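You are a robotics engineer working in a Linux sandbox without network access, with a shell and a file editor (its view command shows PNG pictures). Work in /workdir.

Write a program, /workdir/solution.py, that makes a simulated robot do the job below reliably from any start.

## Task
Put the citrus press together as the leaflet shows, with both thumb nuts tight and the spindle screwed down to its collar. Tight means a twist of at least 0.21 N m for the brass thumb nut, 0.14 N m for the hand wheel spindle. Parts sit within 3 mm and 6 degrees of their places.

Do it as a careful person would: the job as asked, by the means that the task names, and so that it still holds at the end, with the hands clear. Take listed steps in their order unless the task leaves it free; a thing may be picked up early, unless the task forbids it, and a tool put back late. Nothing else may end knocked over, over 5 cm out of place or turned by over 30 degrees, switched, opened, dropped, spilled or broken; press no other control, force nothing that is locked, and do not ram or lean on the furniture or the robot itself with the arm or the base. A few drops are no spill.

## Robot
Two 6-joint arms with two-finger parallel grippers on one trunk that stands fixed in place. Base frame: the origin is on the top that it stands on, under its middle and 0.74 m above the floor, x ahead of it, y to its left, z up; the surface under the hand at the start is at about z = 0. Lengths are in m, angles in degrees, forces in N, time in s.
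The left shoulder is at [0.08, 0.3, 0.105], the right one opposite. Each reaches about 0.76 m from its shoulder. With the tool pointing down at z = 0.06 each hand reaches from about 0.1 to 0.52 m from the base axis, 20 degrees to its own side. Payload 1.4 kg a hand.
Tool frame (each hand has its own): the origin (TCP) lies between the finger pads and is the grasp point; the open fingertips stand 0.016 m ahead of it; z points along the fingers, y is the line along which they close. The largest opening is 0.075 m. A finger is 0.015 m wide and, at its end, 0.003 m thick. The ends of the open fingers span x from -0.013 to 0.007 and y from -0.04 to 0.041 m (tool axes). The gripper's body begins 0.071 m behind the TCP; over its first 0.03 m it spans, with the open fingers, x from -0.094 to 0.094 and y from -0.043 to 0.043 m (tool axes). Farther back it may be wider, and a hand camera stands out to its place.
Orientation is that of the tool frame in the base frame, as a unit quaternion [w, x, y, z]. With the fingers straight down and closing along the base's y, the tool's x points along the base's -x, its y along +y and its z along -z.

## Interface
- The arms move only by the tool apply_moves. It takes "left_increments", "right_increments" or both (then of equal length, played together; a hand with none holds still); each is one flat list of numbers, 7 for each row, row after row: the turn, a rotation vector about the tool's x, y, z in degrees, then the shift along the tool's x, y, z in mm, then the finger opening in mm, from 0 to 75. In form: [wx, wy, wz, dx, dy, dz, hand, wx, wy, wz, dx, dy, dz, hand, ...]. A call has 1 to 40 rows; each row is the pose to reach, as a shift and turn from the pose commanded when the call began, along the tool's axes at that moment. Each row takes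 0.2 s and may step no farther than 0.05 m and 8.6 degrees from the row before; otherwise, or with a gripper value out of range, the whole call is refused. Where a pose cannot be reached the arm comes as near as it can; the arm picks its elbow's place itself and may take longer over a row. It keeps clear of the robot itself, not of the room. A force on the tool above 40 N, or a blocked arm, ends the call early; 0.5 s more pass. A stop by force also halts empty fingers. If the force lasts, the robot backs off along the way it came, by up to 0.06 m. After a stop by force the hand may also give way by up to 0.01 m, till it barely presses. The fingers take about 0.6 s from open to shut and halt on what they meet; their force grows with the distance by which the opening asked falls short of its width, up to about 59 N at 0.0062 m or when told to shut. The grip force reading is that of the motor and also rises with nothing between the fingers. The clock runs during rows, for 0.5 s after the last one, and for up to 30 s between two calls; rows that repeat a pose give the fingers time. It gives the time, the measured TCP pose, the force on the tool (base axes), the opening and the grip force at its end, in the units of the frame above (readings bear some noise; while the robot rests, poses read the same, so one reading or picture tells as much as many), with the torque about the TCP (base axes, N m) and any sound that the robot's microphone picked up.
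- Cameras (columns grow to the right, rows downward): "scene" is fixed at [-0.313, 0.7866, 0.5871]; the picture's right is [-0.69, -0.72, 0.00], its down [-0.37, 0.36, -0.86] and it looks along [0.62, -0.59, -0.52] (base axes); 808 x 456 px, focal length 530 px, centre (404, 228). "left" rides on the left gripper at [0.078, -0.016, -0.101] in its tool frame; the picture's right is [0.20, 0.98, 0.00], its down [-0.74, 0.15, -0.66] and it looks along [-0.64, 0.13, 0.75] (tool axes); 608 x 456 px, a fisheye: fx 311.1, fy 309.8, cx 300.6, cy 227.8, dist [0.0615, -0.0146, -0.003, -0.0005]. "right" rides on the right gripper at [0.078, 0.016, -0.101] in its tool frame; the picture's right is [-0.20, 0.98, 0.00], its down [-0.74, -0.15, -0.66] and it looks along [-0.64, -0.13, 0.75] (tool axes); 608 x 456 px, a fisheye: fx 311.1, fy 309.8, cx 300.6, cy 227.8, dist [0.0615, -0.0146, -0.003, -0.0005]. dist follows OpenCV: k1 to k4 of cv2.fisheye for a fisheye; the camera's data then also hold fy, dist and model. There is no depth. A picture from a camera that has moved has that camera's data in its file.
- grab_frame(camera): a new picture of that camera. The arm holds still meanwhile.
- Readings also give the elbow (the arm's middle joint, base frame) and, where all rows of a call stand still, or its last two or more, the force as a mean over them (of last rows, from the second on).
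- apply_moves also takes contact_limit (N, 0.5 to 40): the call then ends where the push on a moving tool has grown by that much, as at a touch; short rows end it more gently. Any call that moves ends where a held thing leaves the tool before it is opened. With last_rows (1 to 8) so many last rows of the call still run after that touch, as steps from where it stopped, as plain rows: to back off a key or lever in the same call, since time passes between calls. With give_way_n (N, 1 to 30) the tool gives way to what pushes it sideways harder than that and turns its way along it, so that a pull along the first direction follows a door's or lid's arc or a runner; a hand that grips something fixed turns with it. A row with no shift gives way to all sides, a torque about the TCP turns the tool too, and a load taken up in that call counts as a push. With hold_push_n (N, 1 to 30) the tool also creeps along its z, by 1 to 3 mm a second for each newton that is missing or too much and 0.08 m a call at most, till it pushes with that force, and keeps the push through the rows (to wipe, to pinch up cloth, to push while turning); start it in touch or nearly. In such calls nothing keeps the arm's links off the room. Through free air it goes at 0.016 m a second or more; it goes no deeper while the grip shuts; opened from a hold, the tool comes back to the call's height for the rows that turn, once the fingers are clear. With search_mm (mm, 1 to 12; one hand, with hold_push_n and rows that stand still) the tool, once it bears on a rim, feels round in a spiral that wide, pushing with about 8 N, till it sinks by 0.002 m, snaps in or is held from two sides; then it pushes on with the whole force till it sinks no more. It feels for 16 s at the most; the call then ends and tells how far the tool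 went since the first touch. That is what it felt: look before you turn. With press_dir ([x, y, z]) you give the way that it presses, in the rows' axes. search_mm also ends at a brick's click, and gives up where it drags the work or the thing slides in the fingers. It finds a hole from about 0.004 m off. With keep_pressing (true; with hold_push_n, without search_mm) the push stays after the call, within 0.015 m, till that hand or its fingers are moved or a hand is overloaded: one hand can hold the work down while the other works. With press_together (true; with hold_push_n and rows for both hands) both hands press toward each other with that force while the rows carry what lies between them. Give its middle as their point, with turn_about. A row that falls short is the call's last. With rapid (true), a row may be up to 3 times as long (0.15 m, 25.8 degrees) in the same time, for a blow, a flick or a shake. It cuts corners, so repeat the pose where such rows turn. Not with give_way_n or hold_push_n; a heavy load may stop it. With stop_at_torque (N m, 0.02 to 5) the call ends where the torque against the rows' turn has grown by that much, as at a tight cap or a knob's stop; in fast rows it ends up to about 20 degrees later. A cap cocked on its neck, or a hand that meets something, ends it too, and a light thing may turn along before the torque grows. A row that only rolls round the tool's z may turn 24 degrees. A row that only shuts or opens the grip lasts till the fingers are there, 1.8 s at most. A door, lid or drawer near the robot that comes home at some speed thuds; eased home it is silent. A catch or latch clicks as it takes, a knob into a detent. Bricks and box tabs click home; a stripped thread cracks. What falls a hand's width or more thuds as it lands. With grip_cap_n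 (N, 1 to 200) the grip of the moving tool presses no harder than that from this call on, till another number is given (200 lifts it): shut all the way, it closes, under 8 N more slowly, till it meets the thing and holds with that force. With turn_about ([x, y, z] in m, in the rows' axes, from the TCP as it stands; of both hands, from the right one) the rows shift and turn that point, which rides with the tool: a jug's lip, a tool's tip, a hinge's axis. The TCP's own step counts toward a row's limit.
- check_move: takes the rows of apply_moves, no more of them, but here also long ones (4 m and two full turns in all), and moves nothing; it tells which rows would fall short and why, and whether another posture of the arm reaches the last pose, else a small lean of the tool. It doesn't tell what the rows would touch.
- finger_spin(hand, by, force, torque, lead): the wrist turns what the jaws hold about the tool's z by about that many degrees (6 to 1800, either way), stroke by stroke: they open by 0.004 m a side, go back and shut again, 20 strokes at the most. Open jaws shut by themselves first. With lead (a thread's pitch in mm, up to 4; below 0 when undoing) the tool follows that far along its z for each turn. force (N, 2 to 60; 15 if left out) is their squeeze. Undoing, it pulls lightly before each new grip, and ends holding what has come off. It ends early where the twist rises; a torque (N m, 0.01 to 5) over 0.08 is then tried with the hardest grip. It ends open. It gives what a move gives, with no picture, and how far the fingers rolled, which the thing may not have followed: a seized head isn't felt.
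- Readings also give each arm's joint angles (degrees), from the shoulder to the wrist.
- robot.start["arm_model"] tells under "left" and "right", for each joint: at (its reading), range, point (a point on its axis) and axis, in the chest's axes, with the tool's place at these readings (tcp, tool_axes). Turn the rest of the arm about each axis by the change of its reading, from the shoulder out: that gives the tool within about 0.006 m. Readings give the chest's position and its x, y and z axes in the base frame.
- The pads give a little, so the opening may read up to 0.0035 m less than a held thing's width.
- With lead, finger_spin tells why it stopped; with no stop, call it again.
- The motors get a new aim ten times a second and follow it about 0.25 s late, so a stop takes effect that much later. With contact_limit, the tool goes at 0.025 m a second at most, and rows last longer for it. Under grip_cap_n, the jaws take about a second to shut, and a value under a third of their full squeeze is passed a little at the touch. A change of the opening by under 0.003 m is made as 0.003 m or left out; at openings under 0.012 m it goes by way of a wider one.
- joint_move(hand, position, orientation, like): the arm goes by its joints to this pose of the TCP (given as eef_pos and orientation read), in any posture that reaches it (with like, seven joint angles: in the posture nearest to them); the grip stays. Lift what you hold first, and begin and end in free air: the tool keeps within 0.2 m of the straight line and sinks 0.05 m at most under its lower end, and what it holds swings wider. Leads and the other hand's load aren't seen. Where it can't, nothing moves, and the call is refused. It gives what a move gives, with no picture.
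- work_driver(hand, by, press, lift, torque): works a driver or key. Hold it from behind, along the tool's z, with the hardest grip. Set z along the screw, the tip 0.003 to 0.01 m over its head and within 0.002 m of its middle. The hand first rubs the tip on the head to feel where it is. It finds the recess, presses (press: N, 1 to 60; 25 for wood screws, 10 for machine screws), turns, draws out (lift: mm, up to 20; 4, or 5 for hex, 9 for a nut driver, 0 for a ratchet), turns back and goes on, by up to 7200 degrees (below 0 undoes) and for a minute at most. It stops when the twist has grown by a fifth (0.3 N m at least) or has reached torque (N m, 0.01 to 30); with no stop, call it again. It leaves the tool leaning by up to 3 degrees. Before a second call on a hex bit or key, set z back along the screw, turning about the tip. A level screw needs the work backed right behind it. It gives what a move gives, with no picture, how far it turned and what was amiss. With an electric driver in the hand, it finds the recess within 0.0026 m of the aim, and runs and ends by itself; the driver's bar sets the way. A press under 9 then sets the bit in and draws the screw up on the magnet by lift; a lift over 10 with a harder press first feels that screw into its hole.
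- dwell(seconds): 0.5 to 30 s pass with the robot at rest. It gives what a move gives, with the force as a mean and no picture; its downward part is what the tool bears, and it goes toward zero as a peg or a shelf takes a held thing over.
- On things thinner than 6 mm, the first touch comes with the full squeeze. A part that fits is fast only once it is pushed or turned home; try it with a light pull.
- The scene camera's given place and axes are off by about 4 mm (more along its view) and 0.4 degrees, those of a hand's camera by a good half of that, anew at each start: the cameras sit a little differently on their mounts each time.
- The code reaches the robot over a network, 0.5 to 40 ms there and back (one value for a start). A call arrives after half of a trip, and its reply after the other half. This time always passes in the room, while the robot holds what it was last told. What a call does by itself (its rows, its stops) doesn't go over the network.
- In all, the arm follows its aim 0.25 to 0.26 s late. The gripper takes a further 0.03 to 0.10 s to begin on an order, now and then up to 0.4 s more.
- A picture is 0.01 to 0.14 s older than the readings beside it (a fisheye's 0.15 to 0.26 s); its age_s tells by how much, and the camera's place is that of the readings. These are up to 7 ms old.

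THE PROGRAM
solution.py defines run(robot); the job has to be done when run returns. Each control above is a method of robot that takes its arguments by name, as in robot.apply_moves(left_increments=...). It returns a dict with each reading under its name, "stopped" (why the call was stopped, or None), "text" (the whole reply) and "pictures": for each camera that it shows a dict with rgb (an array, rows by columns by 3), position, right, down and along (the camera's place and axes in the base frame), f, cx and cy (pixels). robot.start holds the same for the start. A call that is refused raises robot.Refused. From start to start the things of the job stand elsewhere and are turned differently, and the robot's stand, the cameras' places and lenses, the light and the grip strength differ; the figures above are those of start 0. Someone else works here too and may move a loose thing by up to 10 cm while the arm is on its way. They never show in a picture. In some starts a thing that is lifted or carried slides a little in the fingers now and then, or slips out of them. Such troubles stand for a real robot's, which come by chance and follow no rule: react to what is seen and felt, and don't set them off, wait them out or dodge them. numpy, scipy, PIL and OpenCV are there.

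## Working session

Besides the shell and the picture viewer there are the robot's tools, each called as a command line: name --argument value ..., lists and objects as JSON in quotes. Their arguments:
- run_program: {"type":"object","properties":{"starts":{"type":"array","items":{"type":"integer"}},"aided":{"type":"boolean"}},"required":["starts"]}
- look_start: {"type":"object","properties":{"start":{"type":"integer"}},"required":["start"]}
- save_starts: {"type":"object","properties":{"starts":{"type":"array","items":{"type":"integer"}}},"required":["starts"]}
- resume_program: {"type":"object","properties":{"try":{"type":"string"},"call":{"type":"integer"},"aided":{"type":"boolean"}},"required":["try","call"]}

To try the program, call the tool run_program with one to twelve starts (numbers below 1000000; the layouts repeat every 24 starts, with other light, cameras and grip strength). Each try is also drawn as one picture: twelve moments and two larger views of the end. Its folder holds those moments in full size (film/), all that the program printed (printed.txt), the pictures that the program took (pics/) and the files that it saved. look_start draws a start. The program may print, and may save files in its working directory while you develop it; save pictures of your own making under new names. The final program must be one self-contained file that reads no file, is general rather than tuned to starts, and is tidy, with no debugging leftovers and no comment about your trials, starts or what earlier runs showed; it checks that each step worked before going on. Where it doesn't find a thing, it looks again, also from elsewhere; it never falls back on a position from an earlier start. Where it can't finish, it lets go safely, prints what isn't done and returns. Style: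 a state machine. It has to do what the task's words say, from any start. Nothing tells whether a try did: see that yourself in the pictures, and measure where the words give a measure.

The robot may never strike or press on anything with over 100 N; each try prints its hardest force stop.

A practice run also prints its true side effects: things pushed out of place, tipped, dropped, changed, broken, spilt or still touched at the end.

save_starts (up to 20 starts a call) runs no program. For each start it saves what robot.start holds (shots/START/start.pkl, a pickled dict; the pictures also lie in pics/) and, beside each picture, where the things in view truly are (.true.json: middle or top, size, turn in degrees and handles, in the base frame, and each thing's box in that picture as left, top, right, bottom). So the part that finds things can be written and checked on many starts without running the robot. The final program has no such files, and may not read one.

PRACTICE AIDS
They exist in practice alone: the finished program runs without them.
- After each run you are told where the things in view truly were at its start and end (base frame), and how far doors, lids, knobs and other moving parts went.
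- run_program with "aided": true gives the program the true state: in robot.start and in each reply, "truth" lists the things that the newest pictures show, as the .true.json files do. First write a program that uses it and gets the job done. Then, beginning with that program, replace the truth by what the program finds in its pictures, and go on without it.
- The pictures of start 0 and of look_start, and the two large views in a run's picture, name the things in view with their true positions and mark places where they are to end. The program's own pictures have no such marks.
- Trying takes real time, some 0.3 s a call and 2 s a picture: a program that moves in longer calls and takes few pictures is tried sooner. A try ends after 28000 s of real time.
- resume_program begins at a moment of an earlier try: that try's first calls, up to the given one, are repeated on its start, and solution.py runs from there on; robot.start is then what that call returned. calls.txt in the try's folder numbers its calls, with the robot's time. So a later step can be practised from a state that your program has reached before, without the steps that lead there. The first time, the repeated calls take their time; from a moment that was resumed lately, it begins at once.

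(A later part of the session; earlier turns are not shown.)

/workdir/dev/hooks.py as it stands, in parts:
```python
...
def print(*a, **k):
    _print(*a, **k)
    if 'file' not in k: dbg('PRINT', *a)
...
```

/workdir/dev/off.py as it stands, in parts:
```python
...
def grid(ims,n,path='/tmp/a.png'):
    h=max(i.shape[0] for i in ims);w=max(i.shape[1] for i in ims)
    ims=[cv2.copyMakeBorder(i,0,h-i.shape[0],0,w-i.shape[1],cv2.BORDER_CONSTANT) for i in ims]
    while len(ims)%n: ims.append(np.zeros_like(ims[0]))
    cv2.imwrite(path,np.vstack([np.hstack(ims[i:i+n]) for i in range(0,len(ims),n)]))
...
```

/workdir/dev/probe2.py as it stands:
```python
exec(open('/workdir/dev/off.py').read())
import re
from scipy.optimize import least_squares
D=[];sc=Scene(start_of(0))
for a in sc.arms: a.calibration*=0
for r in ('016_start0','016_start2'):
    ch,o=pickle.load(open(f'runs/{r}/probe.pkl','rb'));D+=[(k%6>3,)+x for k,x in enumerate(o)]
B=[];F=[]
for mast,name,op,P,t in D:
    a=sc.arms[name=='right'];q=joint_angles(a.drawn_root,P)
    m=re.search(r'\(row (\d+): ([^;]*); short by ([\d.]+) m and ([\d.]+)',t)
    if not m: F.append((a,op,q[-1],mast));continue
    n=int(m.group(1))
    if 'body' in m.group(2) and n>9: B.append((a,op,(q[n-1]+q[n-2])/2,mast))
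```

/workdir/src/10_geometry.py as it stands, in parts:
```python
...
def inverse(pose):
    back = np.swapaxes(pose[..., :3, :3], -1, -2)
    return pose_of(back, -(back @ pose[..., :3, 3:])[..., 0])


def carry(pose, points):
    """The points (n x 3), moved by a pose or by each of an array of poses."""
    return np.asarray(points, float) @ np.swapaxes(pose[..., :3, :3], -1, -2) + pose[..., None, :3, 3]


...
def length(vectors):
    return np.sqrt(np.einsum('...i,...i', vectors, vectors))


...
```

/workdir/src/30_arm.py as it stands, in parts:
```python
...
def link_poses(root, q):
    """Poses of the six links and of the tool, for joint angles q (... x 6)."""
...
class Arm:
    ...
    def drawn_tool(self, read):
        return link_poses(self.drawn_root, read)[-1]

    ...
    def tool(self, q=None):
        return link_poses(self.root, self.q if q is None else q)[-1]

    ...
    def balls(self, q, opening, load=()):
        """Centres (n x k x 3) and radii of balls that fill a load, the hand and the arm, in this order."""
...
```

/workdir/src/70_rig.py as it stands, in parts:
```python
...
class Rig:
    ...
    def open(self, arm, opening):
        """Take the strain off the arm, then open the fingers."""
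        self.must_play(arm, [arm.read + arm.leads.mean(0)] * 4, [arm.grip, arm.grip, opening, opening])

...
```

View /tmp/a.png

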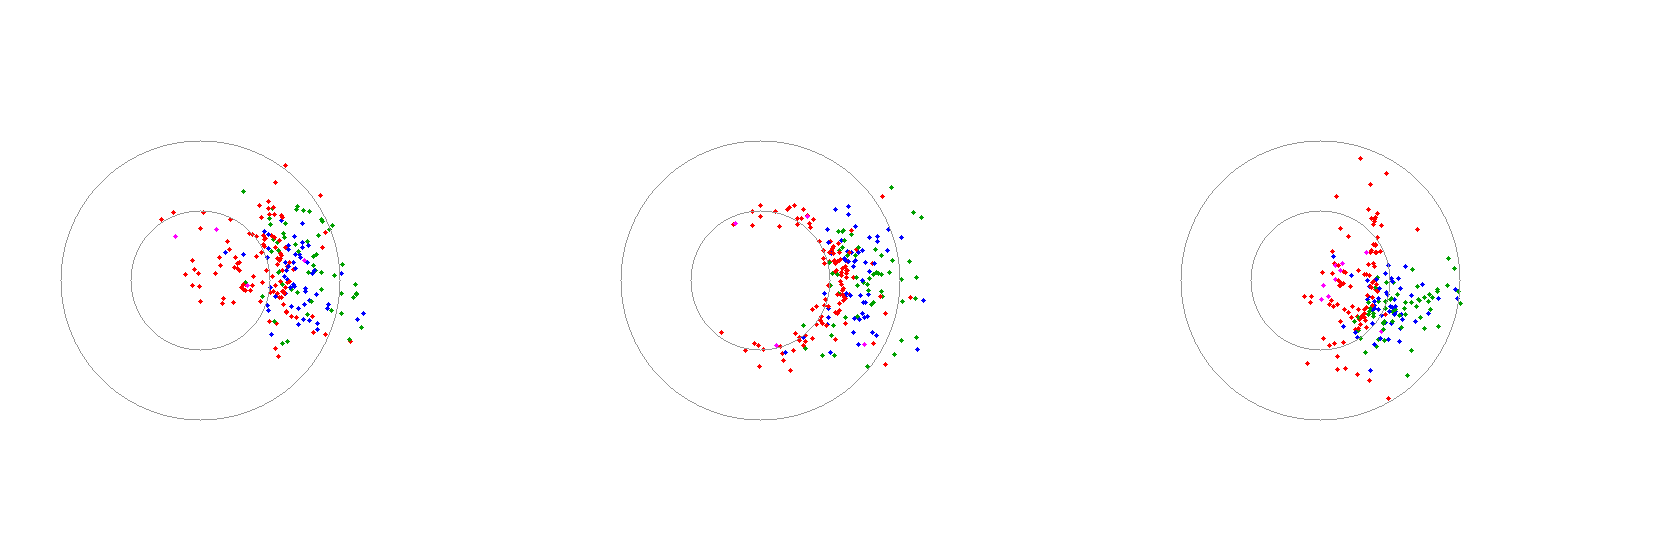

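```bash
cd /workdir; cat > dev/probe3.py <<'E'
exec(open('/workdir/dev/probe2.py').read())
ims=[np.full((520,520,3),255,np.uint8) for _ in range(3)];k=1.1
for S,big in ((B,3),(F,1)):
  for a,op,q,m in S:
    if m: continue
    L=link_poses(a.root,q);p=carry(inverse(L[-1]),[L[1][:3,3]])[0]*[1,-a.side,1]
    col=(0,0,255) if p[2]<-130 else (0,160,0) if p[2]<-70 else (255,0,0) if p[2]<-10 else (255,0,255)
    for im,ax in zip(ims,((0,1),(0,2),(1,2))):
        cv2.circle(im,(int(260+k*p[ax[0]]),int(260-k*(p[ax[1]]+80*(ax[1]==2)))),big,col if big>1 else (0,0,0),-1)
a=sc.arms[1];c,r=a.balls(a.read,75);p=carry(inverse(a.tool(a.read)),c[0])
for im,ax in zip(ims,((0,1),(0,2),(1,2))):
    for x,rr in zip(p[:43],r): cv2.circle(im,(int(260+k*x[ax[0]]),int(260-k*(x[ax[1]]+80*(ax[1]==2)))),int(rr*k),(150,)*3)
grid(ims,3)
E
rm -f /tmp/a.png; python3 dev/probe3.py
```

```text
(no output)
```

View /tmp/a.png

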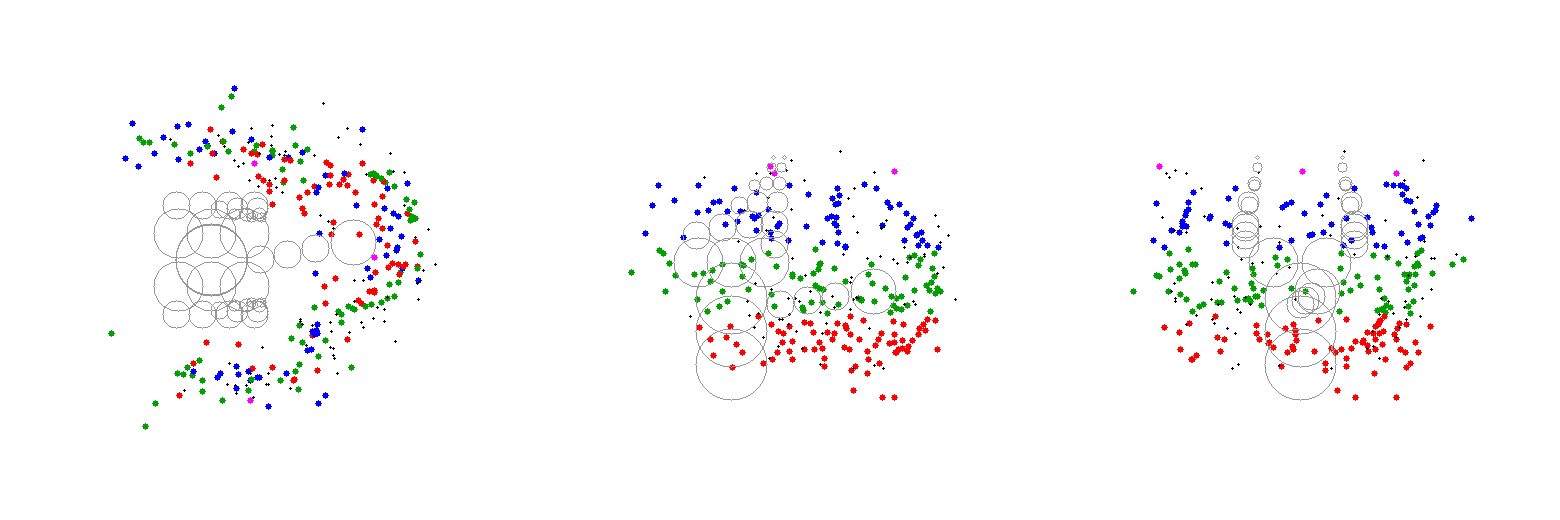

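```bash
cd /workdir; cat > dev/probe3.py <<'E'
exec(open('/workdir/dev/probe2.py').read())
def g(a,op,q,m):
    c,r=a.balls(q,75);c=c[0];L=link_poses(a.root,q)
    def d(p,n=43): return (length(c[:n,None]-p)-r[:n,None]).min()
    return [d(L[1][None,:3,3]),d(carry(L[1],[(0,0,z) for z in range(40,265,20)])),d(carry(a.foot,[(0,0,z) for z in range(0,70,10)])),d(carry(a.foot,[(x,y,10) for x in (-27,0,27) for y in range(-90,91,10)])),d(np.array([(0,0,z) for z in range(0,111,10)]),52),d(np.array([(-160*(z-100)/600,0,z) for z in range(100,500,20)]),52)]
b=np.array([g(*x) for x in B]);f=np.array([g(*x) for x in F])
print('min free',np.percentile(f,[0,2],axis=0),'min b',np.percentile(b,[0,3],axis=0))
for R in ([45,35,45,15,60,40],[50,42,48,20,60,45]):
    e=(b-R).min(1);print(np.percentile(e,[0,5,25,50,75,90,95,98,100]),np.bincount((b-R).argmin(1)))
for i in np.argsort(-e)[:14]: print(b[i].round(),B[i][2].round(),B[i][0].side,B[i][0].drawn_tool(B[i][2])[:3,3].round())
E
python3 dev/probe3.py
```

```text
min free [[ 42.43  34.63  28.14 -11.17  26.94  19.31]
 [ 44.78  39.95  41.59   3.53  32.77  25.94]] min b [[37.84 27.6  47.03  4.81 16.1   6.81]
 [39.64 34.07 53.79 17.56 41.01 20.27]]
[-43.9  -20.31  -3.22   1.26   7.33  16.97  21.73  27.98  38.39] [149  20   3  32  20   9]
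[-43.9  -20.31  -8.08  -4.12   2.33  11.97  19.3   25.5   33.39] [149  22   2  33  18   9]
[ 85.  96. 108.  53. 239. 150.] [ 63. -32. 156.  50.  60.  68.] 1 [-35. 475. 118.]
[ 78. 105.  90.  51. 313. 234.] [-80. -13. 146.  58.  35.  90.] -1 [ 213. -420.   55.]
[104. 119. 113.  49.  87.  97.] [ 42.  10. 142.  62.  57.  79.] -1 [ 68. -75.  77.]
[ 77.  81.  86.  49. 209. 209.] [-25.   9. 130.  79. -24.  62.] 1 [141. 226.  42.]
[ 77. 103.  95.  46.  88.  88.] [-93. -45. 153.  50.  -3. -93.] 1 [ -3. 131.  50.]
[ 83. 104.  97.  45. 127. 125.] [ 74. -19. 146.  56. -14. -78.] -1 [ 180. -184.   33.]
[ 92. 109. 106.  43. 190. 117.] [ 82. -41. 157.  36.  10. -57.] 1 [ 94. 483.  24.]
[ 73.  94.  96.  43. 159. 126.] [103. -54. 161.  36. -10. -35.] 1 [ 75. 479.  37.]
[ 72.  87. 105.  46. 199. 180.] [-121.  -55.  165.   32.   37.  -68.] -1 [  23. -493.   38.]
[ 93.  97. 108.  40. 403. 348.] [-66.  13. 134.  72. -31. -54.] -1 [   4. -458.   52.]
[ 73.  88. 111.  43.  80.  92.] [ 66. -52. 165.  28.  13.  70.] -1 [ 64. -97.  36.]
[ 75. 103.  93.  40. 232. 150.] [ 78. -32. 150.  54.  -8. -81.] 1 [157. 435.  37.]
[85. 73. 99. 40. 79. 82.] [-61.  16. 136.  73. -47.  -9.] 1 [ -3. 152.  74.]
[ 76.  83.  86.  37. 337. 341.] [110.  30. 133.  77.  31.  86.] 1 [-93. 360.  23.]
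```

```bash
cd /workdir; cat > dev/probe3.py <<'E'
exec(open('/workdir/dev/probe2.py').read())
from scipy.optimize import differential_evolution
def pack(S):
    C=[];L1=[];Ft=[]
    for a,op,q,m in S:
        c,r=a.balls(q,75);C.append(c[0][:52]);L1.append(carry(inverse(link_poses(a.root,q)[1]),c[0][:43]));Ft.append(c[0][:43]-a.foot[:3,3])
    return np.array(C),np.array(L1),np.array(Ft),r[:52]
b,f=pack(B),pack(F)
def gaps(p,S):
    C,L,Ft,r=S;h=r[:43]
    g0=length(L*[1,0,1]+[0,1,0]*np.maximum(np.abs(L[...,1:2])-p[9],0))-h-p[0]
    g1=length(L-np.clip(L[...,2:],0,264)*[0,0,1])-h-p[1]
    g2=length(np.maximum(np.abs(Ft-[0,0,p[8]])-[p[2],p[3],p[4]],0))-h-p[5]
    g3=length(C-np.clip(C[...,2:],0,p[6])*[0,0,1])-r-p[7]
    return np.stack([g.min(1) for g in (g0,g1,g2,g3)],1)
def cost(p):
    e=gaps(p,b).min(1);return np.sqrt(e**2+4).sum()+np.maximum(-gaps(p,f).min(1),0).sum()
r=differential_evolution(cost,[(20,70),(20,60),(0,60),(0,130),(0,60),(0,70),(60,300),(20,80),(-20,60),(0,30)],maxiter=60,popsize=8,seed=1,polish=False)
p=r.x;g=gaps(p,b);e=g.min(1);print(p.round(),r.fun,np.percentile(e,[0,5,25,50,75,90,95,98,100]),np.bincount(g.argmin(1)))
for i in np.argsort(-e)[:8]: print(g[i].round(),B[i][2].round(),B[i][0].side,B[i][0].drawn_tool(B[i][2])[:3,3].round())
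E
time python3 dev/probe3.py
```

```text
[ 43.  35.  19.  96.  38.  12. 201.  26.  13.   2.] 1346.9344766773513 [-35.49  -7.92  -2.53   0.63   4.6    9.    10.93  13.82  26.14] [120  19  76  18]
[98. 86. 82. 26.] [ 60.  21. 119.  53.  40.   5.] -1 [ 79. -49.  18.]
[125. 134.  76.  25.] [ 68.   1. 132.  17.  41. -20.] -1 [89. 29. 45.]
[82. 91. 48. 24.] [ 64.   9. 127.  37.  36.  -8.] -1 [ 88. -26.  16.]
[292. 234. 270.  24.] [-103.   13.  101.   33.   59. -107.] 1 [  81. -160.  163.]
[205. 201. 158.  15.] [-81.  12. 116.  45.  -1. -93.] 1 [ 69. -42.  24.]
[ 14.  22.  13. 115.] [ 95. -64. 165.  43. -49. -93.] -1 [ 202. -161.  114.]
[ 13.  23.  24. 180.] [ 36. -34. 165.  22. -49. -15.] 1 [247. 273.  31.]
[ 20.  29.  13. 225.] [-28.   1. 155.  57.  40.  84.] -1 [ 198. -214.   27.]
real	0m5.717s
user	0m5.870s
sys	0m0.044s
```

```bash
cd /workdir; for s in 2 4; do echo == $s; grep -v 'see \| X \|stroke' runs/015_start$s/dbg.txt | awk '/reach nut/{n++} n>='$((s==2?2:1))'' | head -38 | cut -c1-170 | sed 's/cpu [0-9]*//' | grep -v '\] [a-z_]* $'; done
```

```text
== 2
[393 874s] reach nut left tilt 44 w 28  
[405 898s]   gripped nut 26.7 of 28 42.2
[412 911s]   miss 1.19 sd [0.33 0.17 0.18]
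[418 920s]   sink 8.0 radius 0 -> 7.87 [-0.36  0.7 ]
[419 921s]   push 8.17
[420 926s]   started 90.0 7.6
[424 929s]   sits [0.4  0.55 7.87] tilt 1.1 [True, True] [([318, 7, 243], -81.0, 0), ([174, 7, 236], 64.0, 0)]
[427 939s]   swing left tilt 44 97.5
[440 994s]   height 6.40 of 6.307581758654758 [([318, 7, 242], 168.0, 0), ([174, 7, 236], 64.0, 0)]
[451 1048s]   height 4.93 of 4.70624999529492 [([318, 7, 240], 69.0, 0), ([174, 7, 236], 64.0, 0)]
[462 1103s]   height 3.38 of 3.240708152832591 [([318, 7, 238], -21.0, 0), ([174, 7, 236], 64.0, 0)]
[473 1158s]   height 1.84 of 1.691254172125023 [([318, 7, 237], -111.0, 0), ([174, 7, 236], 65.0, 0)]
[484 1212s]   height 1.06 of 0.147030019908025 [([318, 7, 236], 0.0, 0), ([174, 7, 236], 65.0, 0)]
[495 1266s]   height 1.07 of -0.6301445332339219 [([318, 7, 236], -8.0, 0), ([174, 7, 236], 65.0, 0)]
[506 1321s]   height 1.09 of -0.6225293583377343 [([318, 7, 236], -8.0, 0), ([174, 7, 236], 65.0, 0)]
[506 1321s] PRINT screw: the nut does not go down its thread
[511 1335s]   swing right tilt 44 97.5
[520 1369s]   height 0.50 of -0.5486429793957939 [([318, 7, 236], -9.0, 0), ([174, 7, 236], 65.0, 0)]
[536 1402s]   sits [ 0.05 -0.01  0.44] tilt 0.9 [True] [([318, 7, 236], -10.0, 0), ([174, 7, 236], 65.0, 0)]
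[536 1402s] reach spindle left tilt 92 w 48  
== 4
[453 862s] reach nut left tilt 44 w 28  
[463 881s]   gripped nut 26.5 of 28 43.3
[470 896s]   miss 2.08 sd [0.33 0.45 0.22]
[473 897s]   miss 0.77 sd [0.39 0.51 0.27]
[476 902s]   sink 8.0 radius 0 -> 8.02 [-0.74 -1.55]
[477 903s]   push 7.95
[478 909s]   started 105.0 7.71
[482 913s]   sits [ 0.19 -0.21  7.41] tilt 0.7 [True, True] [([358, 266, 243], -69.0, 0)]
[485 925s]   swing left tilt 44 105.0
[498 982s]   height 6.51 of 6.303425786908738 [([358, 266, 241], 137.0, 0)]
[509 1038s]   height 4.71 of 4.68436714647307 [([358, 266, 239], -20.0, 0)]
[520 1094s]   height 2.90 of 2.8902537517269784 [([358, 266, 238], -174.0, 0)]
[531 1151s]   height 1.15 of 1.0816744581616056 [([358, 266, 236], 34.0, 0)]
[540 1197s]   height 1.20 of -0.3038422731667272 [([358, 266, 236], 24.0, 0)]
[551 1253s]   height 1.27 of -0.6197000572107165 [([358, 266, 236], 24.0, 0)]
[562 1310s]   height 1.27 of -0.5532457289950323 [([358, 266, 236], 24.0, 0)]
[562 1310s] PRINT screw: the nut does not go down its thread
[566 1316s]   swing left tilt 52 105.0
[579 1374s]   height 0.41 of -0.6439267851660397 [([358, 266, 236], 23.0, 0)]
[640 1543s]   sits [0.56 1.72 0.97] tilt 0.8 [True] [([358, 266, 236], 6.0, 0)]
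[640 1543s] reach nut left tilt 44 w 28  
```

```bash
cd /workdir; grep -v 'see \| X \|stroke' runs/015_start1/dbg.txt | awk '/reach nut/{n++} n>=1' | cut -c1-150 | sed 's/cpu [0-9]*//' | grep -v '\] [a-z_]* $' | sed -E 's/of ([0-9.-]{5})[0-9]*/of \1/; s/\(\[[0-9]+, -?[0-9]+, /(/g' | head -90
```

```text
[334 600s] reach nut left tilt 44 w 28  
[346 622s]   gripped nut 26.4 of 28 44.7
[353 635s]   miss 3.42 sd [0.35 0.27 0.2 ]
[358 639s]   miss 1.85 sd [0.33 0.24 0.19]
[364 647s]   sink 8.0 radius 0 -> 10.04 [-0.69 -0.95]
[365 652s]   sink 8.0 radius 1.2 -> 9.15 [-0.36  0.3 ]
[366 653s]   push 9.37
[367 659s]   started 97.5 8.65
[371 662s]   sits [-0.08 -0.18  7.97] tilt 0.2 [True, True] [(243], 124.0, 0)]
[374 673s]   swing left tilt 52 112.5
[387 732s]   height 6.55 of 6.409 [(241], -66.0, 0)]
[398 790s]   height 4.70 of 4.595 [(239], 102.0, 0)]
[409 849s]   height 2.69 of 2.747 [(237], -87.0, 0)]
[420 908s]   height 1.13 of 0.734 [(236], -140.0, 0)]
[429 954s]   height 1.25 of -0.43 [(236], -152.0, 0)]
[438 1001s]   height 1.20 of -0.31 [(236], -152.0, 0)]
[447 1048s]   height 1.16 of -0.35 [(236], -152.0, 0)]
[447 1048s] PRINT screw: the nut does not go down its thread
[451 1055s]   swing left tilt 60 112.5
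[464 1115s]   height 0.51 of -0.55 [(236], -153.0, 0)]
[520 1255s]   sits [0.86 1.37 1.35] tilt 0.8 [True] [(236], -168.0, 0)]
[520 1255s] reach nut left tilt 44 w 28  
[526 1269s]   gripped nut 26.4 of 28 42.5
[533 1286s]   miss 0.43 sd [0.26 0.2  0.19]
[534 1289s]   sink 8.0 radius 0 -> 9.03 [-0.05  0.19]
[535 1290s]   push 9.15
[536 1294s]   started 67.5 9.06
[540 1298s]   sits [-0.19 -0.4   8.76] tilt 0.4 [True, True] [(236], -168.0, 0), (243], -154.0, 0)]
[543 1309s]   swing left tilt 44 75.0
[556 1359s]   height 7.81 of 7.665 [(236], -168.0, 0), (242], -163.0, 0)]
[567 1407s]   height 6.51 of 6.508 [(236], -168.0, 0), (241], -176.0, 0)]
[578 1456s]   height 5.03 of 5.209 [(236], -168.0, 0), (239], 169.0, 0)]
[589 1505s]   height 3.93 of 3.729 [(236], -168.0, 0), (238], 168.0, 0)]
[600 1554s]   height 2.71 of 2.623 [(236], -168.0, 0), (237], 156.0, 0)]
[611 1602s]   height 1.59 of 1.404 [(236], -168.0, 0), (236], -91.0, 0)]
[622 1651s]   height 0.45 of 0.288 [(236], -168.0, 0), (236], -96.0, 0)]
[629 1680s]   height 1.83 of -0.32 [(236], -167.0, 0), (236], -98.0, 0)]
[640 1728s]   height 1.57 of 0.529 [(236], -167.0, 0), (236], -100.0, 0)]
[651 1776s]   height 1.56 of 0.269 [(236], -167.0, 0), (236], -102.0, 0)]
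[651 1776s] PRINT screw: the nut does not go down its thread
[656 1789s]   swing right tilt 68 60.0
[659 1796s] PRINT screw: the fingers have lost the nut
[664 1809s]   swing left tilt 44 75.0
[677 1858s]   height 1.66 of 0.322 [(236], -167.0, 0), (236], -103.0, 0)]
[688 1906s]   height 1.42 of 0.354 [(236], -167.0, 0), (236], -103.0, 0)]
[699 1954s]   height 1.45 of 0.119 [(236], -167.0, 0), (236], -104.0, 0)]
[699 1954s] PRINT screw: the nut does not go down its thread
[703 1963s]   swing left tilt 68 45.0
[716 2005s]   height 0.64 of -0.12 [(236], -167.0, 0), (236], -105.0, 0)]
[727 2045s]   height 0.65 of -0.14 [(236], -167.0, 0), (236], -105.0, 0)]
[738 2085s]   height 0.71 of -0.13 [(236], -167.0, 0), (236], -106.0, 0)]
[738 2085s] PRINT screw: the nut does not go down its thread
[742 2094s]   swing left tilt 38 30.0
[755 2131s]   height 1.80 of 0.688 [(236], -167.0, 0), (236], -107.0, 0)]
[766 2168s]   height 1.71 of 1.283 [(236], -167.0, 0), (236], -107.0, 0)]
[777 2204s]   height 1.86 of 1.189 [(236], -167.0, 0), (236], -107.0, 0)]
[777 2204s] PRINT screw: the nut does not go down its thread
[781 2212s]   swing left tilt 60 37.5
[794 2252s]   height 0.57 of 0.740 [(236], -167.0, 0), (236], -107.0, 0)]
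[805 2290s]   height 0.73 of -0.08 [(236], -167.0, 0), (236], -108.0, 0)]
[816 2329s]   height 0.76 of 0.079 [(236], -167.0, 0), (236], -109.0, 0)]
[827 2367s]   height 0.67 of 0.113 [(236], -167.0, 0), (236], -109.0, 0)]
[827 2367s] PRINT screw: the nut does not go down its thread
[831 2374s]   swing left tilt 52 30.0
[844 2412s]   height 1.60 of 0.952 [(236], -167.0, 0), (236], -109.0, 0)]
[855 2448s]   height 1.42 of 1.081 [(236], -167.0, 0), (236], -110.0, 0)]
[866 2484s]   height 1.53 of 0.900 [(236], -167.0, 0), (236], -110.0, 0)]
[866 2484s] PRINT screw: the nut does not go down its thread
[871 2497s]   swing right tilt 68 60.0
[884 2543s]   height 0.54 of 0.161 [(236], -167.0, 0), (236], -110.0, 0)]
[895 2587s]   height 0.52 of -0.50 [(236], -167.0, 0), (236], -110.0, 0)]
[921 2659s]   sits [-0.31  0.93  0.81] tilt 0.3 [True] [(236], -167.0, 0), (236], -114.0, 0)]
[921 2659s] reach spindle left tilt 76 w 48  
[931 2679s]   gripped spindle 48.4 of 48 43.7
[938 2693s]   miss 1.88 sd [0.29 0.33 0.15]
[945 2700s]   miss 1.73 sd [0.31 0.44 0.18]
[951 2708s]   sink 31.0 radius 0 -> 29.24 [1.24 3.12]
[952 2710s]   push 24.56
[953 2711s]   push 19.36
[954 2712s]   push 12.85
[955 2713s]   push 11.1
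[956 2719s]   started 120.0 10.52
[960 2722s]   sits [-0.57  5.95  8.9 ] tilt 1.3 [True, True] [(238], 138.0, 0)]
[963 2732s]   swing right tilt 92 127.5
[976 2795s]   height 4.96 of 3.413 [(236], -140.0, 0)]
[987 2856s]   height 1.80 of -0.35 [(233], -31.0, 0)]
[992 2880s]   height 1.06 of -0.32 [(232], 92.0, 0)]
[997 2905s]   height 0.10 of -1.06 [(230], -149.0, 0)]
[1068 3109s]   sits [ 3.95 -3.9   0.02] tilt 0.7 [True] [(229], -102.0, 0)]
[1068 3109s] PRINT check: the spindle sits 5.6 mm and 1 degrees off
```

```bash
cd /workdir && wc -l src/*.py dev/*.py && cat build.sh && cat src/00_head.py src/10_geometry.py src/20_parts.py
```

```text
    30 src/00_head.py
   221 src/10_geometry.py
   114 src/20_parts.py
   204 src/30_arm.py
   229 src/40_vision.py
   332 src/50_scene.py
   302 src/60_planner.py
   155 src/70_rig.py
    78 src/80_lookout.py
   495 src/90_job.py
    77 dev/ba.py
    16 dev/camfit.py
    14 dev/cuts.py
    27 dev/cuts2.py
    21 dev/det.py
    23 dev/dims.py
    43 dev/em2.py
    11 dev/em3.py
    18 dev/em4.py
    14 dev/em5.py
    30 dev/errmodel.py
    26 dev/fake.py
    28 dev/fake2.py
    21 dev/feas.py
    72 dev/fit0.py
   122 dev/hooks.py
    18 dev/jl.py
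    32 dev/kin.py
    40 dev/lay.py
    97 dev/lib0.py
    62 dev/off.py
    56 dev/plan0.py
    29 dev/probe.py
    14 dev/probe2.py
    20 dev/probe3.py
    20 dev/probe4.py
    11 dev/probe5.py
    28 dev/prof.py
    17 dev/see.py
    22 dev/show.py
    25 dev/spd.py
    16 dev/spd2.py
    27 dev/survey_opt.py
    12 dev/t1.py
    39 dev/t2.py
    44 dev/t3.py
    24 dev/t4.py
    28 dev/t5.py
    19 dev/t6.py
    47 dev/t7.py
    42 dev/t8.py
   101 dev/vis0.py
    48 dev/x1.py
    30 dev/x2.py
    20 dev/x3.py
    15 dev/xs.py
  3726 total
#!/bin/bash
# ./build.sh            -> final solution.py
# ./build.sh dev [test] -> solution.py with logging hooks (and a test file)
cd /workdir
cat src/*.py > solution.py
if [ "$1" = dev ]; then cat dev/hooks.py $2 >> solution.py; fi
python3 -m py_compile solution.py && wc -l solution.py
"""Put the citrus press together with two arms.

The program is a state machine (class Job, at the end). It rests on three layers:

* Scene: a Kalman filter over the arms' calibration and the pose of every part. It is fed by
  fitting the parts' outlines to the edges in the hand cameras' pictures.
* Planner: grasps, viewpoints and routes that keep clear of everything in the scene.
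* Rig: motion with allowance for the joints' friction, and pictures.

Lengths are in mm and angles in degrees. Poses are 4 x 4 matrices. A twist is a rotation vector
followed by a shift.
"""
from dataclasses import dataclass, field
from functools import lru_cache

import cv2
import numpy as np
from scipy.ndimage import distance_transform_edt
from scipy.sparse.csgraph import dijkstra
from scipy.spatial import ConvexHull
from scipy.spatial.transform import Rotation

cv2.setNumThreads(1)
RANDOM = np.random.default_rng(0)


class Setback(Exception):
    """A step did not work; the state machine decides how to go on."""


# ---------------------------------------------------------------------------------------------
# Poses and solids
# ---------------------------------------------------------------------------------------------
X, Y, Z = 0, 1, 2


def turn(axis, degrees):
    """Rotation about a coordinate axis; an array of angles gives an array of poses."""
    angle = np.radians(degrees)
    i, j = (axis + 1) % 3, (axis + 2) % 3
    pose = np.zeros(np.shape(angle) + (4, 4))
    pose[..., axis, axis] = pose[..., 3, 3] = 1
    pose[..., i, i] = pose[..., j, j] = np.cos(angle)
    pose[..., j, i] = np.sin(angle)
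    pose[..., i, j] = -pose[..., j, i]
    return pose


def shift(x=0.0, y=0.0, z=0.0):
    """Translation; arrays of coordinates give an array of poses."""
    offset = np.stack(np.broadcast_arrays(x, y, z), -1)
    pose = turn(Z, np.zeros(offset.shape[:-1]))
    pose[..., :3, 3] = offset
    return pose


def pose_of(rotation, position):
    pose = shift(*np.moveaxis(np.asarray(position, float), -1, 0))
    pose[..., :3, :3] = rotation
    return pose


def inverse(pose):
    back = np.swapaxes(pose[..., :3, :3], -1, -2)
    return pose_of(back, -(back @ pose[..., :3, 3:])[..., 0])


def carry(pose, points):
    """The points (n x 3), moved by a pose or by each of an array of poses."""
    return np.asarray(points, float) @ np.swapaxes(pose[..., :3, :3], -1, -2) + pose[..., None, :3, 3]


def twisted(twist):
    twist = np.asarray(twist, float)
    return pose_of(Rotation.from_rotvec(twist[..., :3], degrees=True).as_matrix(), twist[..., 3:])


def twist_of(pose):
    spin = Rotation.from_matrix(pose[..., :3, :3]).as_rotvec(degrees=True)
    return np.concatenate([spin, pose[..., :3, 3]], -1)


def adjoint(pose):
    """The matrix that takes a twist in the pose's own axes to the outer frame."""
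    rotation = pose[:3, :3]
    lever = np.radians(np.cross(pose[:3, 3], rotation.T).T)
    return np.block([[rotation, np.zeros((3, 3))], [lever, rotation]])


def length(vectors):
    return np.sqrt(np.einsum('...i,...i', vectors, vectors))


def unit(vectors):
    return vectors / np.maximum(length(vectors), 1e-9)[..., None]


def heading(vector):
    return np.degrees(np.arctan2(vector[..., 1], vector[..., 0]))


def angle_between(a, b):
    return np.degrees(np.arccos(np.clip((unit(a) * unit(b)).sum(-1), -1, 1)))


def along(start, end, spacing):
    """Points spread over a straight edge, with its direction at each."""
    count = max(1, int(round(length(end - start) / spacing)))
    points = start + ((np.arange(count) + 0.5) / count)[:, None] * (end - start)
    return points, np.tile(unit(end - start), (count, 1))


SKIN = 0.8  # a surface this near before a point does not hide it


class Lathe:
    """A solid of revolution, from its closed (radius, height) profile, running anticlockwise.

    The corners listed in `smooth` are rounded and show no edge.
    """

    def __init__(self, profile, x=0.0, smooth=()):
        self.profile = np.array(profile, float)
        self.at = np.array([x, 0.0, 0.0])
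        self.smooth = smooth
        self.low = self.profile[:, 1].min()
        self.radius, self.high = self.profile.max(0)
        inside = np.zeros((int(2 * (self.high - self.low)) + 201, int(2 * self.radius) + 101), np.uint8)
        cv2.fillPoly(inside, [np.round(2 * (self.profile + [0, 50 - self.low])).astype(np.int32)], 1)
        self.gaps = (distance_transform_edt(1 - inside) - distance_transform_edt(inside)) / 2

    def corners(self):
        return self.at + [(x, y, z) for x in (-self.radius, self.radius)
                          for y in (-self.radius, self.radius) for z in (self.low, self.high)]

    def gap(self, points):
        """Distance of the points from the solid (true up to 50 mm, below zero inside)."""
        row = np.clip(2 * (points[:, 2] - self.low) + 100.5, 0, self.gaps.shape[0] - 1)
        column = np.minimum(2 * np.hypot(points[:, 0] - self.at[0], points[:, 1]) + 0.5, self.gaps.shape[1] - 1)
        return self.gaps[row.astype(int), column.astype(int)]

    def outline(self, eye, spacing):
        """Points and directions along the rims, and along the flanks as seen from the eye."""
        pieces, eye = [], eye - self.at
        for index, (radius, height) in enumerate(self.profile):
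            if radius > 0 and index not in self.smooth:
                count = 4 * max(2, int(round(np.pi * radius / spacing / 2)))
                angle = (np.arange(count) + 0.5) * 2 * np.pi / count
                cos, sin = np.cos(angle), np.sin(angle)
                pieces.append((np.c_[radius * cos, radius * sin, np.full(count, height)], np.c_[-sin, cos, 0 * sin]))
        for (r0, z0), (r1, z1) in zip(self.profile, self.profile[1:]):
            if z1 - z0 < 1.5 or r0 + r1 == 0:
                continue
            grazing = (r0 + (r1 - r0) * (eye[2] - z0) / (z1 - z0)) / max(np.hypot(eye[0], eye[1]), 1e-6)
            if abs(grazing) < 1:
                for angle in np.arctan2(eye[1], eye[0]) + np.arccos(grazing) * np.array([1, -1]):
                    cos, sin = np.cos(angle), np.sin(angle)
                    pieces.append(along(np.array([r0 * cos, r0 * sin, z0]), np.array([r1 * cos, r1 * sin, z1]), spacing))
        points, directions = map(np.vstack, zip(*pieces))
        return points + self.at, directions

    def hides(self, eye, points):
        """Whether the solid lies between the eye and each point."""
        ray, eye = points - eye, eye - self.at
        reach = length(ray)[:, None]
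        dx, dy, dz = (ray / reach).T[:, :, None]
        (r0, z0), (r1, z1) = self.profile.T, np.roll(self.profile, -1, 0).T
        flat = z0 == z1
        slope = (r1 - r0) / np.where(flat, 1, z1 - z0)
        radius = r0 + slope * (eye[2] - z0)
        a = dx * dx + dy * dy - (slope * dz) ** 2
        b = eye[0] * dx + eye[1] * dy - radius * slope * dz
        root = b * b - a * (eye[0] ** 2 + eye[1] ** 2 - radius ** 2)
        with np.errstate(divide='ignore', invalid='ignore'):
            run = (z0 - eye[2]) / dz
            hit = flat & (run > 0) & (run < reach - SKIN)
            across = np.hypot(eye[0] + run * dx, eye[1] + run * dy)
            hit &= (across - r0) * (across - r1) < 0
            for sign in (1, -1):
                run = (sign * np.sqrt(root) - b) / a
                height = eye[2] + run * dz
                hit |= ~flat & (run > 0) & (run < reach - SKIN) & ((height - z0) * (height - z1) < 0)
        return hit.any(1)


class Block:
    """A convex solid with flat faces, from its corners."""

    def __init__(self, corners):
        self.points = np.array(corners, float)
        self.faces = np.unique(ConvexHull(self.points).equations.round(6), axis=0)
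        touching = np.abs(self.points @ self.faces[:, :3].T + self.faces[:, 3]) < 1e-2
        self.edges = np.argwhere(np.triu(touching.astype(int) @ touching.T >= 2, 1))

    def corners(self):
        return self.points

    def gap(self, points):
        return (points @ self.faces[:, :3].T + self.faces[:, 3]).max(1)

    def outline(self, eye, spacing):
        return tuple(map(np.vstack, zip(*[along(*self.points[edge], spacing) for edge in self.edges])))

    def hides(self, eye, points):
        ray = points - eye
        reach = length(ray)
        closing = (ray / reach[:, None]) @ self.faces[:, :3].T
        run = -(self.faces[:, :3] @ eye + self.faces[:, 3]) / np.where(closing == 0, 1e-12, closing)
        enter = np.where(closing < 0, run, 0).max(1)
        return enter < np.minimum(np.where(closing < 0, np.inf, run).min(1), reach) - SKIN


def box(x, y, z):
    return Block([(i, j, k) for i in x for j in y for k in z])


def tube(outer, inner, low, high, x=0.0):
    return Lathe([(inner, low), (outer, low), (outer, high), (inner, high)], x)


class Shape:
    """A rigid thing made of solids."""

    def __init__(self, *solids):
        self.solids = solids
        corners = np.vstack([solid.corners() for solid in solids])
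        self.low, self.high = corners.min(0), corners.max(0)
        self.middle = (self.low + self.high) / 2
        self.size = length(self.high - self.low) / 2

    def gap(self, points):
        return np.min([solid.gap(points) for solid in self.solids], 0)

    def hides(self, eye, points):
        ray = unit(points - eye)
        passing = np.flatnonzero(length(np.cross(ray, self.middle - eye)) < self.size)
        hidden = np.zeros(len(points), bool)
        if len(passing):
            hidden[passing] = np.any([solid.hides(eye, points[passing]) for solid in self.solids], 0)
        return hidden

    def edges(self, eye, spacing):
        return tuple(map(np.vstack, zip(*[solid.outline(eye, spacing) for solid in self.solids])))

    def outline(self, eye, spacing):
        """The edge points that the thing itself does not hide, with their directions."""
        points, directions = self.edges(eye, spacing)
        shown = ~self.hides(eye, points)
        return points[shown], directions[shown]


# ---------------------------------------------------------------------------------------------
# The parts. Each has its origin in the middle of its underside, with z up as it is fitted.
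# ---------------------------------------------------------------------------------------------
POST = 72.0  # the posts stand this far to either side of the base's middle
POST_THREAD, POST_TOP = 226.0, 241.0


def pointing(azimuth, tilt):
    """Tool orientation with the fingers tilted from straight down toward an azimuth."""
    return turn(Z, azimuth) @ turn(Y, 180 - np.asarray(tilt, float))


@dataclass(eq=False)
class Hold:
    """A way to hold a part: the tool's pose in the part's axes, and the width between the fingers."""
    tool: np.ndarray
    width: float
    drawback: float


def pinches(width, floors, tilts, places=(shift(),), drawback=0.0):
    """Holds that lean toward the x axis of each place, with the fingertips down to each floor."""
    return [Hold(place @ shift(z=floor + 7 * np.cos(np.radians(tilt)) + 8 * np.sin(np.radians(abs(tilt))))
                 @ pointing(0, tilt) @ shift(1, 0, -9), width, drawback + abs(tilt) / 30)
            for place in places for floor in floors for tilt in tilts]


@dataclass(eq=False)
class Kind:
    name: str
    shape: Shape
    period: float = 0  # it looks the same after this turn about z; 0 if it is round
    colour: str = 'steel'
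    patch: tuple = (0, 0, 0)  # a point of the part near which that colour shows from above
    holds: list = ()
    rests: list = field(default_factory=lambda: [shift()])  # how it may lie on the table
    agreement: float = 0.3  # at least this share of its outline meets edges in a picture that shows it

    def turns(self):
        """The turns about z that make no difference."""
        return turn(Z, np.arange(0, 360, self.period or 7.5))


def post(x):
    return Lathe([(0, 16), (8.9, 16), (8.9, 112), (4.95, 112), (4.95, POST_THREAD), (3.5, POST_THREAD),
                  (3.5, POST_TOP), (0, POST_TOP)], x)


STEEP, LEANING = range(-20, 41, 10), (0, 10, 20, 26, 32, 38, 44, 52, 60, 68)
BASE = Kind('base', Shape(box((-95, 95), (-60, 60), (0, 16)), tube(32.4, 28.9, 16, 20.4), post(POST), post(-POST)),
            180, 'green', (0, 0, 16))
CUP = Kind('cup', Shape(Lathe([(0, 0), (25.6, 0), (29, 50), (26.8, 50), (23.6, 2), (0, 2)])),
           holds=pinches(56, [30], STEEP))
SIEVE = Kind('sieve', Shape(Lathe([(0, 0), (18.8, 0), (26.5, 14), (29.5, 14), (29.5, 26), (26.3, 26), (16.4, 2.6),
                                   (0, 2.6)])), 0, 'yellow', (0, 0, 20), pinches(59, [16], STEEP))
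CRADLE = Kind('cradle', Shape(tube(39.8, 32, 0, 12), tube(12.7, 5.4, 0, 12, POST), tube(12.7, 5.4, 0, 12, -POST),
                              box((38, 61), (-7.9, 7.9), (1, 11.4)), box((-61, -38), (-7.9, 7.9), (1, 11.4))), 180,
              holds=pinches(8, [2.5], LEANING, [turn(Z, around) @ shift(35.6) @ turn(Z, side)
                                                for around in range(45, 136, 15) for side in (90, -90)]))
FUNNEL = Kind('funnel', Shape(Lathe([(9.8, 0), (13.8, 0), (13.8, 6), (30.5, 22), (30.5, 28), (36, 28), (36, 44),
                                     (33, 44), (33, 31), (27.2, 31), (27.2, 24), (9.8, 7)])),
              holds=pinches(3.5, [33.5], STEEP, shift(y=[34.1, -34.1])))
CONE = Kind('cone', Shape(Lathe([(0, 0), (31.5, 0), (31.5, 3), (22.6, 3), (22.6, 24), (17.5, 33.8), (8.1, 39.4),
                                 (0, 41)], smooth=(4, 5, 6))), 0, 'orange', (0, 0, 20), pinches(45, [13.5], STEEP))
DOME = Kind('dome', Shape(Lathe([(0, 0), (30.5, 0), (30.5, 25.5), (24.4, 37.4), (22, 39.8), (9.8, 45.3), (9.8, 58),
                                 (0, 58)], smooth=(2, 3, 4))), holds=pinches(19.6, [47], STEEP))
SLEEVE = Kind('sleeve', Shape(tube(9.1, 5.2, 0, 90)), 0, 'black', (0, 0, 50), pinches(18.2, [36, 58], range(30, 66, 5)))
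YOKE = Kind('yoke', Shape(tube(17, 5.9, 0, 14), tube(12.6, 5.3, 0, 14, POST), tube(12.6, 5.3, 0, 14, -POST),
                          box((14, 62), (-8, 8), (1, 13.5)), box((-62, -14), (-8, 8), (1, 13.5))),
            180, 'green', (0, 0, 12),
            pinches(34, [2.5], LEANING, turn(Z, [-29, -15, 0, 15, 29]), 1)
            + pinches(16, [2.5], LEANING, shift([-36, 36]), 1.5)
            + pinches(25, [2.5], LEANING, [shift(x) @ turn(Z, skew) for x in (-POST, POST) for skew in (-20, 0, 20)], 9))
NUT = Kind('nut', Shape(Lathe([(3.7, 0), (8.6, 0), (8.6, 5.7), (14, 5.7), (14, 15.3), (3.7, 15.3)])),
           0, 'brass', (0, 0, 12), pinches(28, [4.5], LEANING))
SPINDLE = Kind('spindle', Shape(Lathe([(0, 0), (3.4, 0), (5, 4), (5, 36), (12, 36), (12, 42), (5, 42), (5, 62),
                                       (24, 62), (24, 77.5), (0, 77.5)], smooth=(2,))),
               0, 'black', (0, 0, 69),
               pinches(48, [58], range(36, 101, 8))
               + [Hold(shift(24, 0, 69.75) @ turn(Y, -90) @ turn(Z, roll), 15.5, 0) for roll in (90, -90)],
               [shift(z=3.6) @ turn(Y, 73.5)], 0.22)
BOARD = Kind('peg board', Shape(box((-85, 85), (-28, 28), (0, 9.6)), box((35, 75), (-20, 20), (9.6, 50))),
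             360, 'beech', (55, 0, 48))
PEGS = shift([-62, -10], 0, 9.6)  # where the sleeves stand on the board
PERCHES = {YOKE: shift(55, 0, 50), NUT: shift(64, 9, 50)}  # where these can rest on the board's block
LEAFLET = Kind('leaflet', Shape(  # a wedge, with the green plan that is printed on its front
    Block([(x, y, z) for x in (-210, 210) for y, z in ((-96, 0), (40, 265), (96, 0))]),
    Block([(x, y + depth, z) for x in (66, 176) for y, z in ((-91.4, 9), (-60.1, 70)) for depth in (-0.5, 4)])),
    360, 'green', (84, -85, 22))


@dataclass(eq=False)
class Step:
    """A step of the leaflet: a part and its seat, in the base's axes."""
    kind: Kind
    seat: np.ndarray
    narrows: tuple  # the heights at which it has to find its way in, from the top down
    play: float  # how far to the side it may be there
    twist: float = 0  # N m for a tight thread
    pitch: float = 0


STEPS = [Step(CUP, shift(z=18), (20.4,), 3),
         Step(SIEVE, shift(z=54), (68,), 4),
         Step(CRADLE, shift(z=112), (POST_TOP, POST_THREAD), 1.8),
         Step(FUNNEL, shift(z=96), (124,), 4),
         Step(CONE, shift(z=127), (140,), 1.5),
         Step(DOME, shift(z=130), (168,), 4),
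         *(Step(SLEEVE, shift(x, 0, 124), (POST_TOP, POST_THREAD), 1.6) for x in (POST, -POST)),
         Step(YOKE, shift(z=214), (POST_TOP, POST_THREAD), 1.7),
         *(Step(NUT, shift(x, 0, 228), (POST_TOP,), 1, 0.21, 1.25) for x in (POST, -POST)),
         Step(SPINDLE, shift(z=192), (228,), 2, 0.14, 3)]
```

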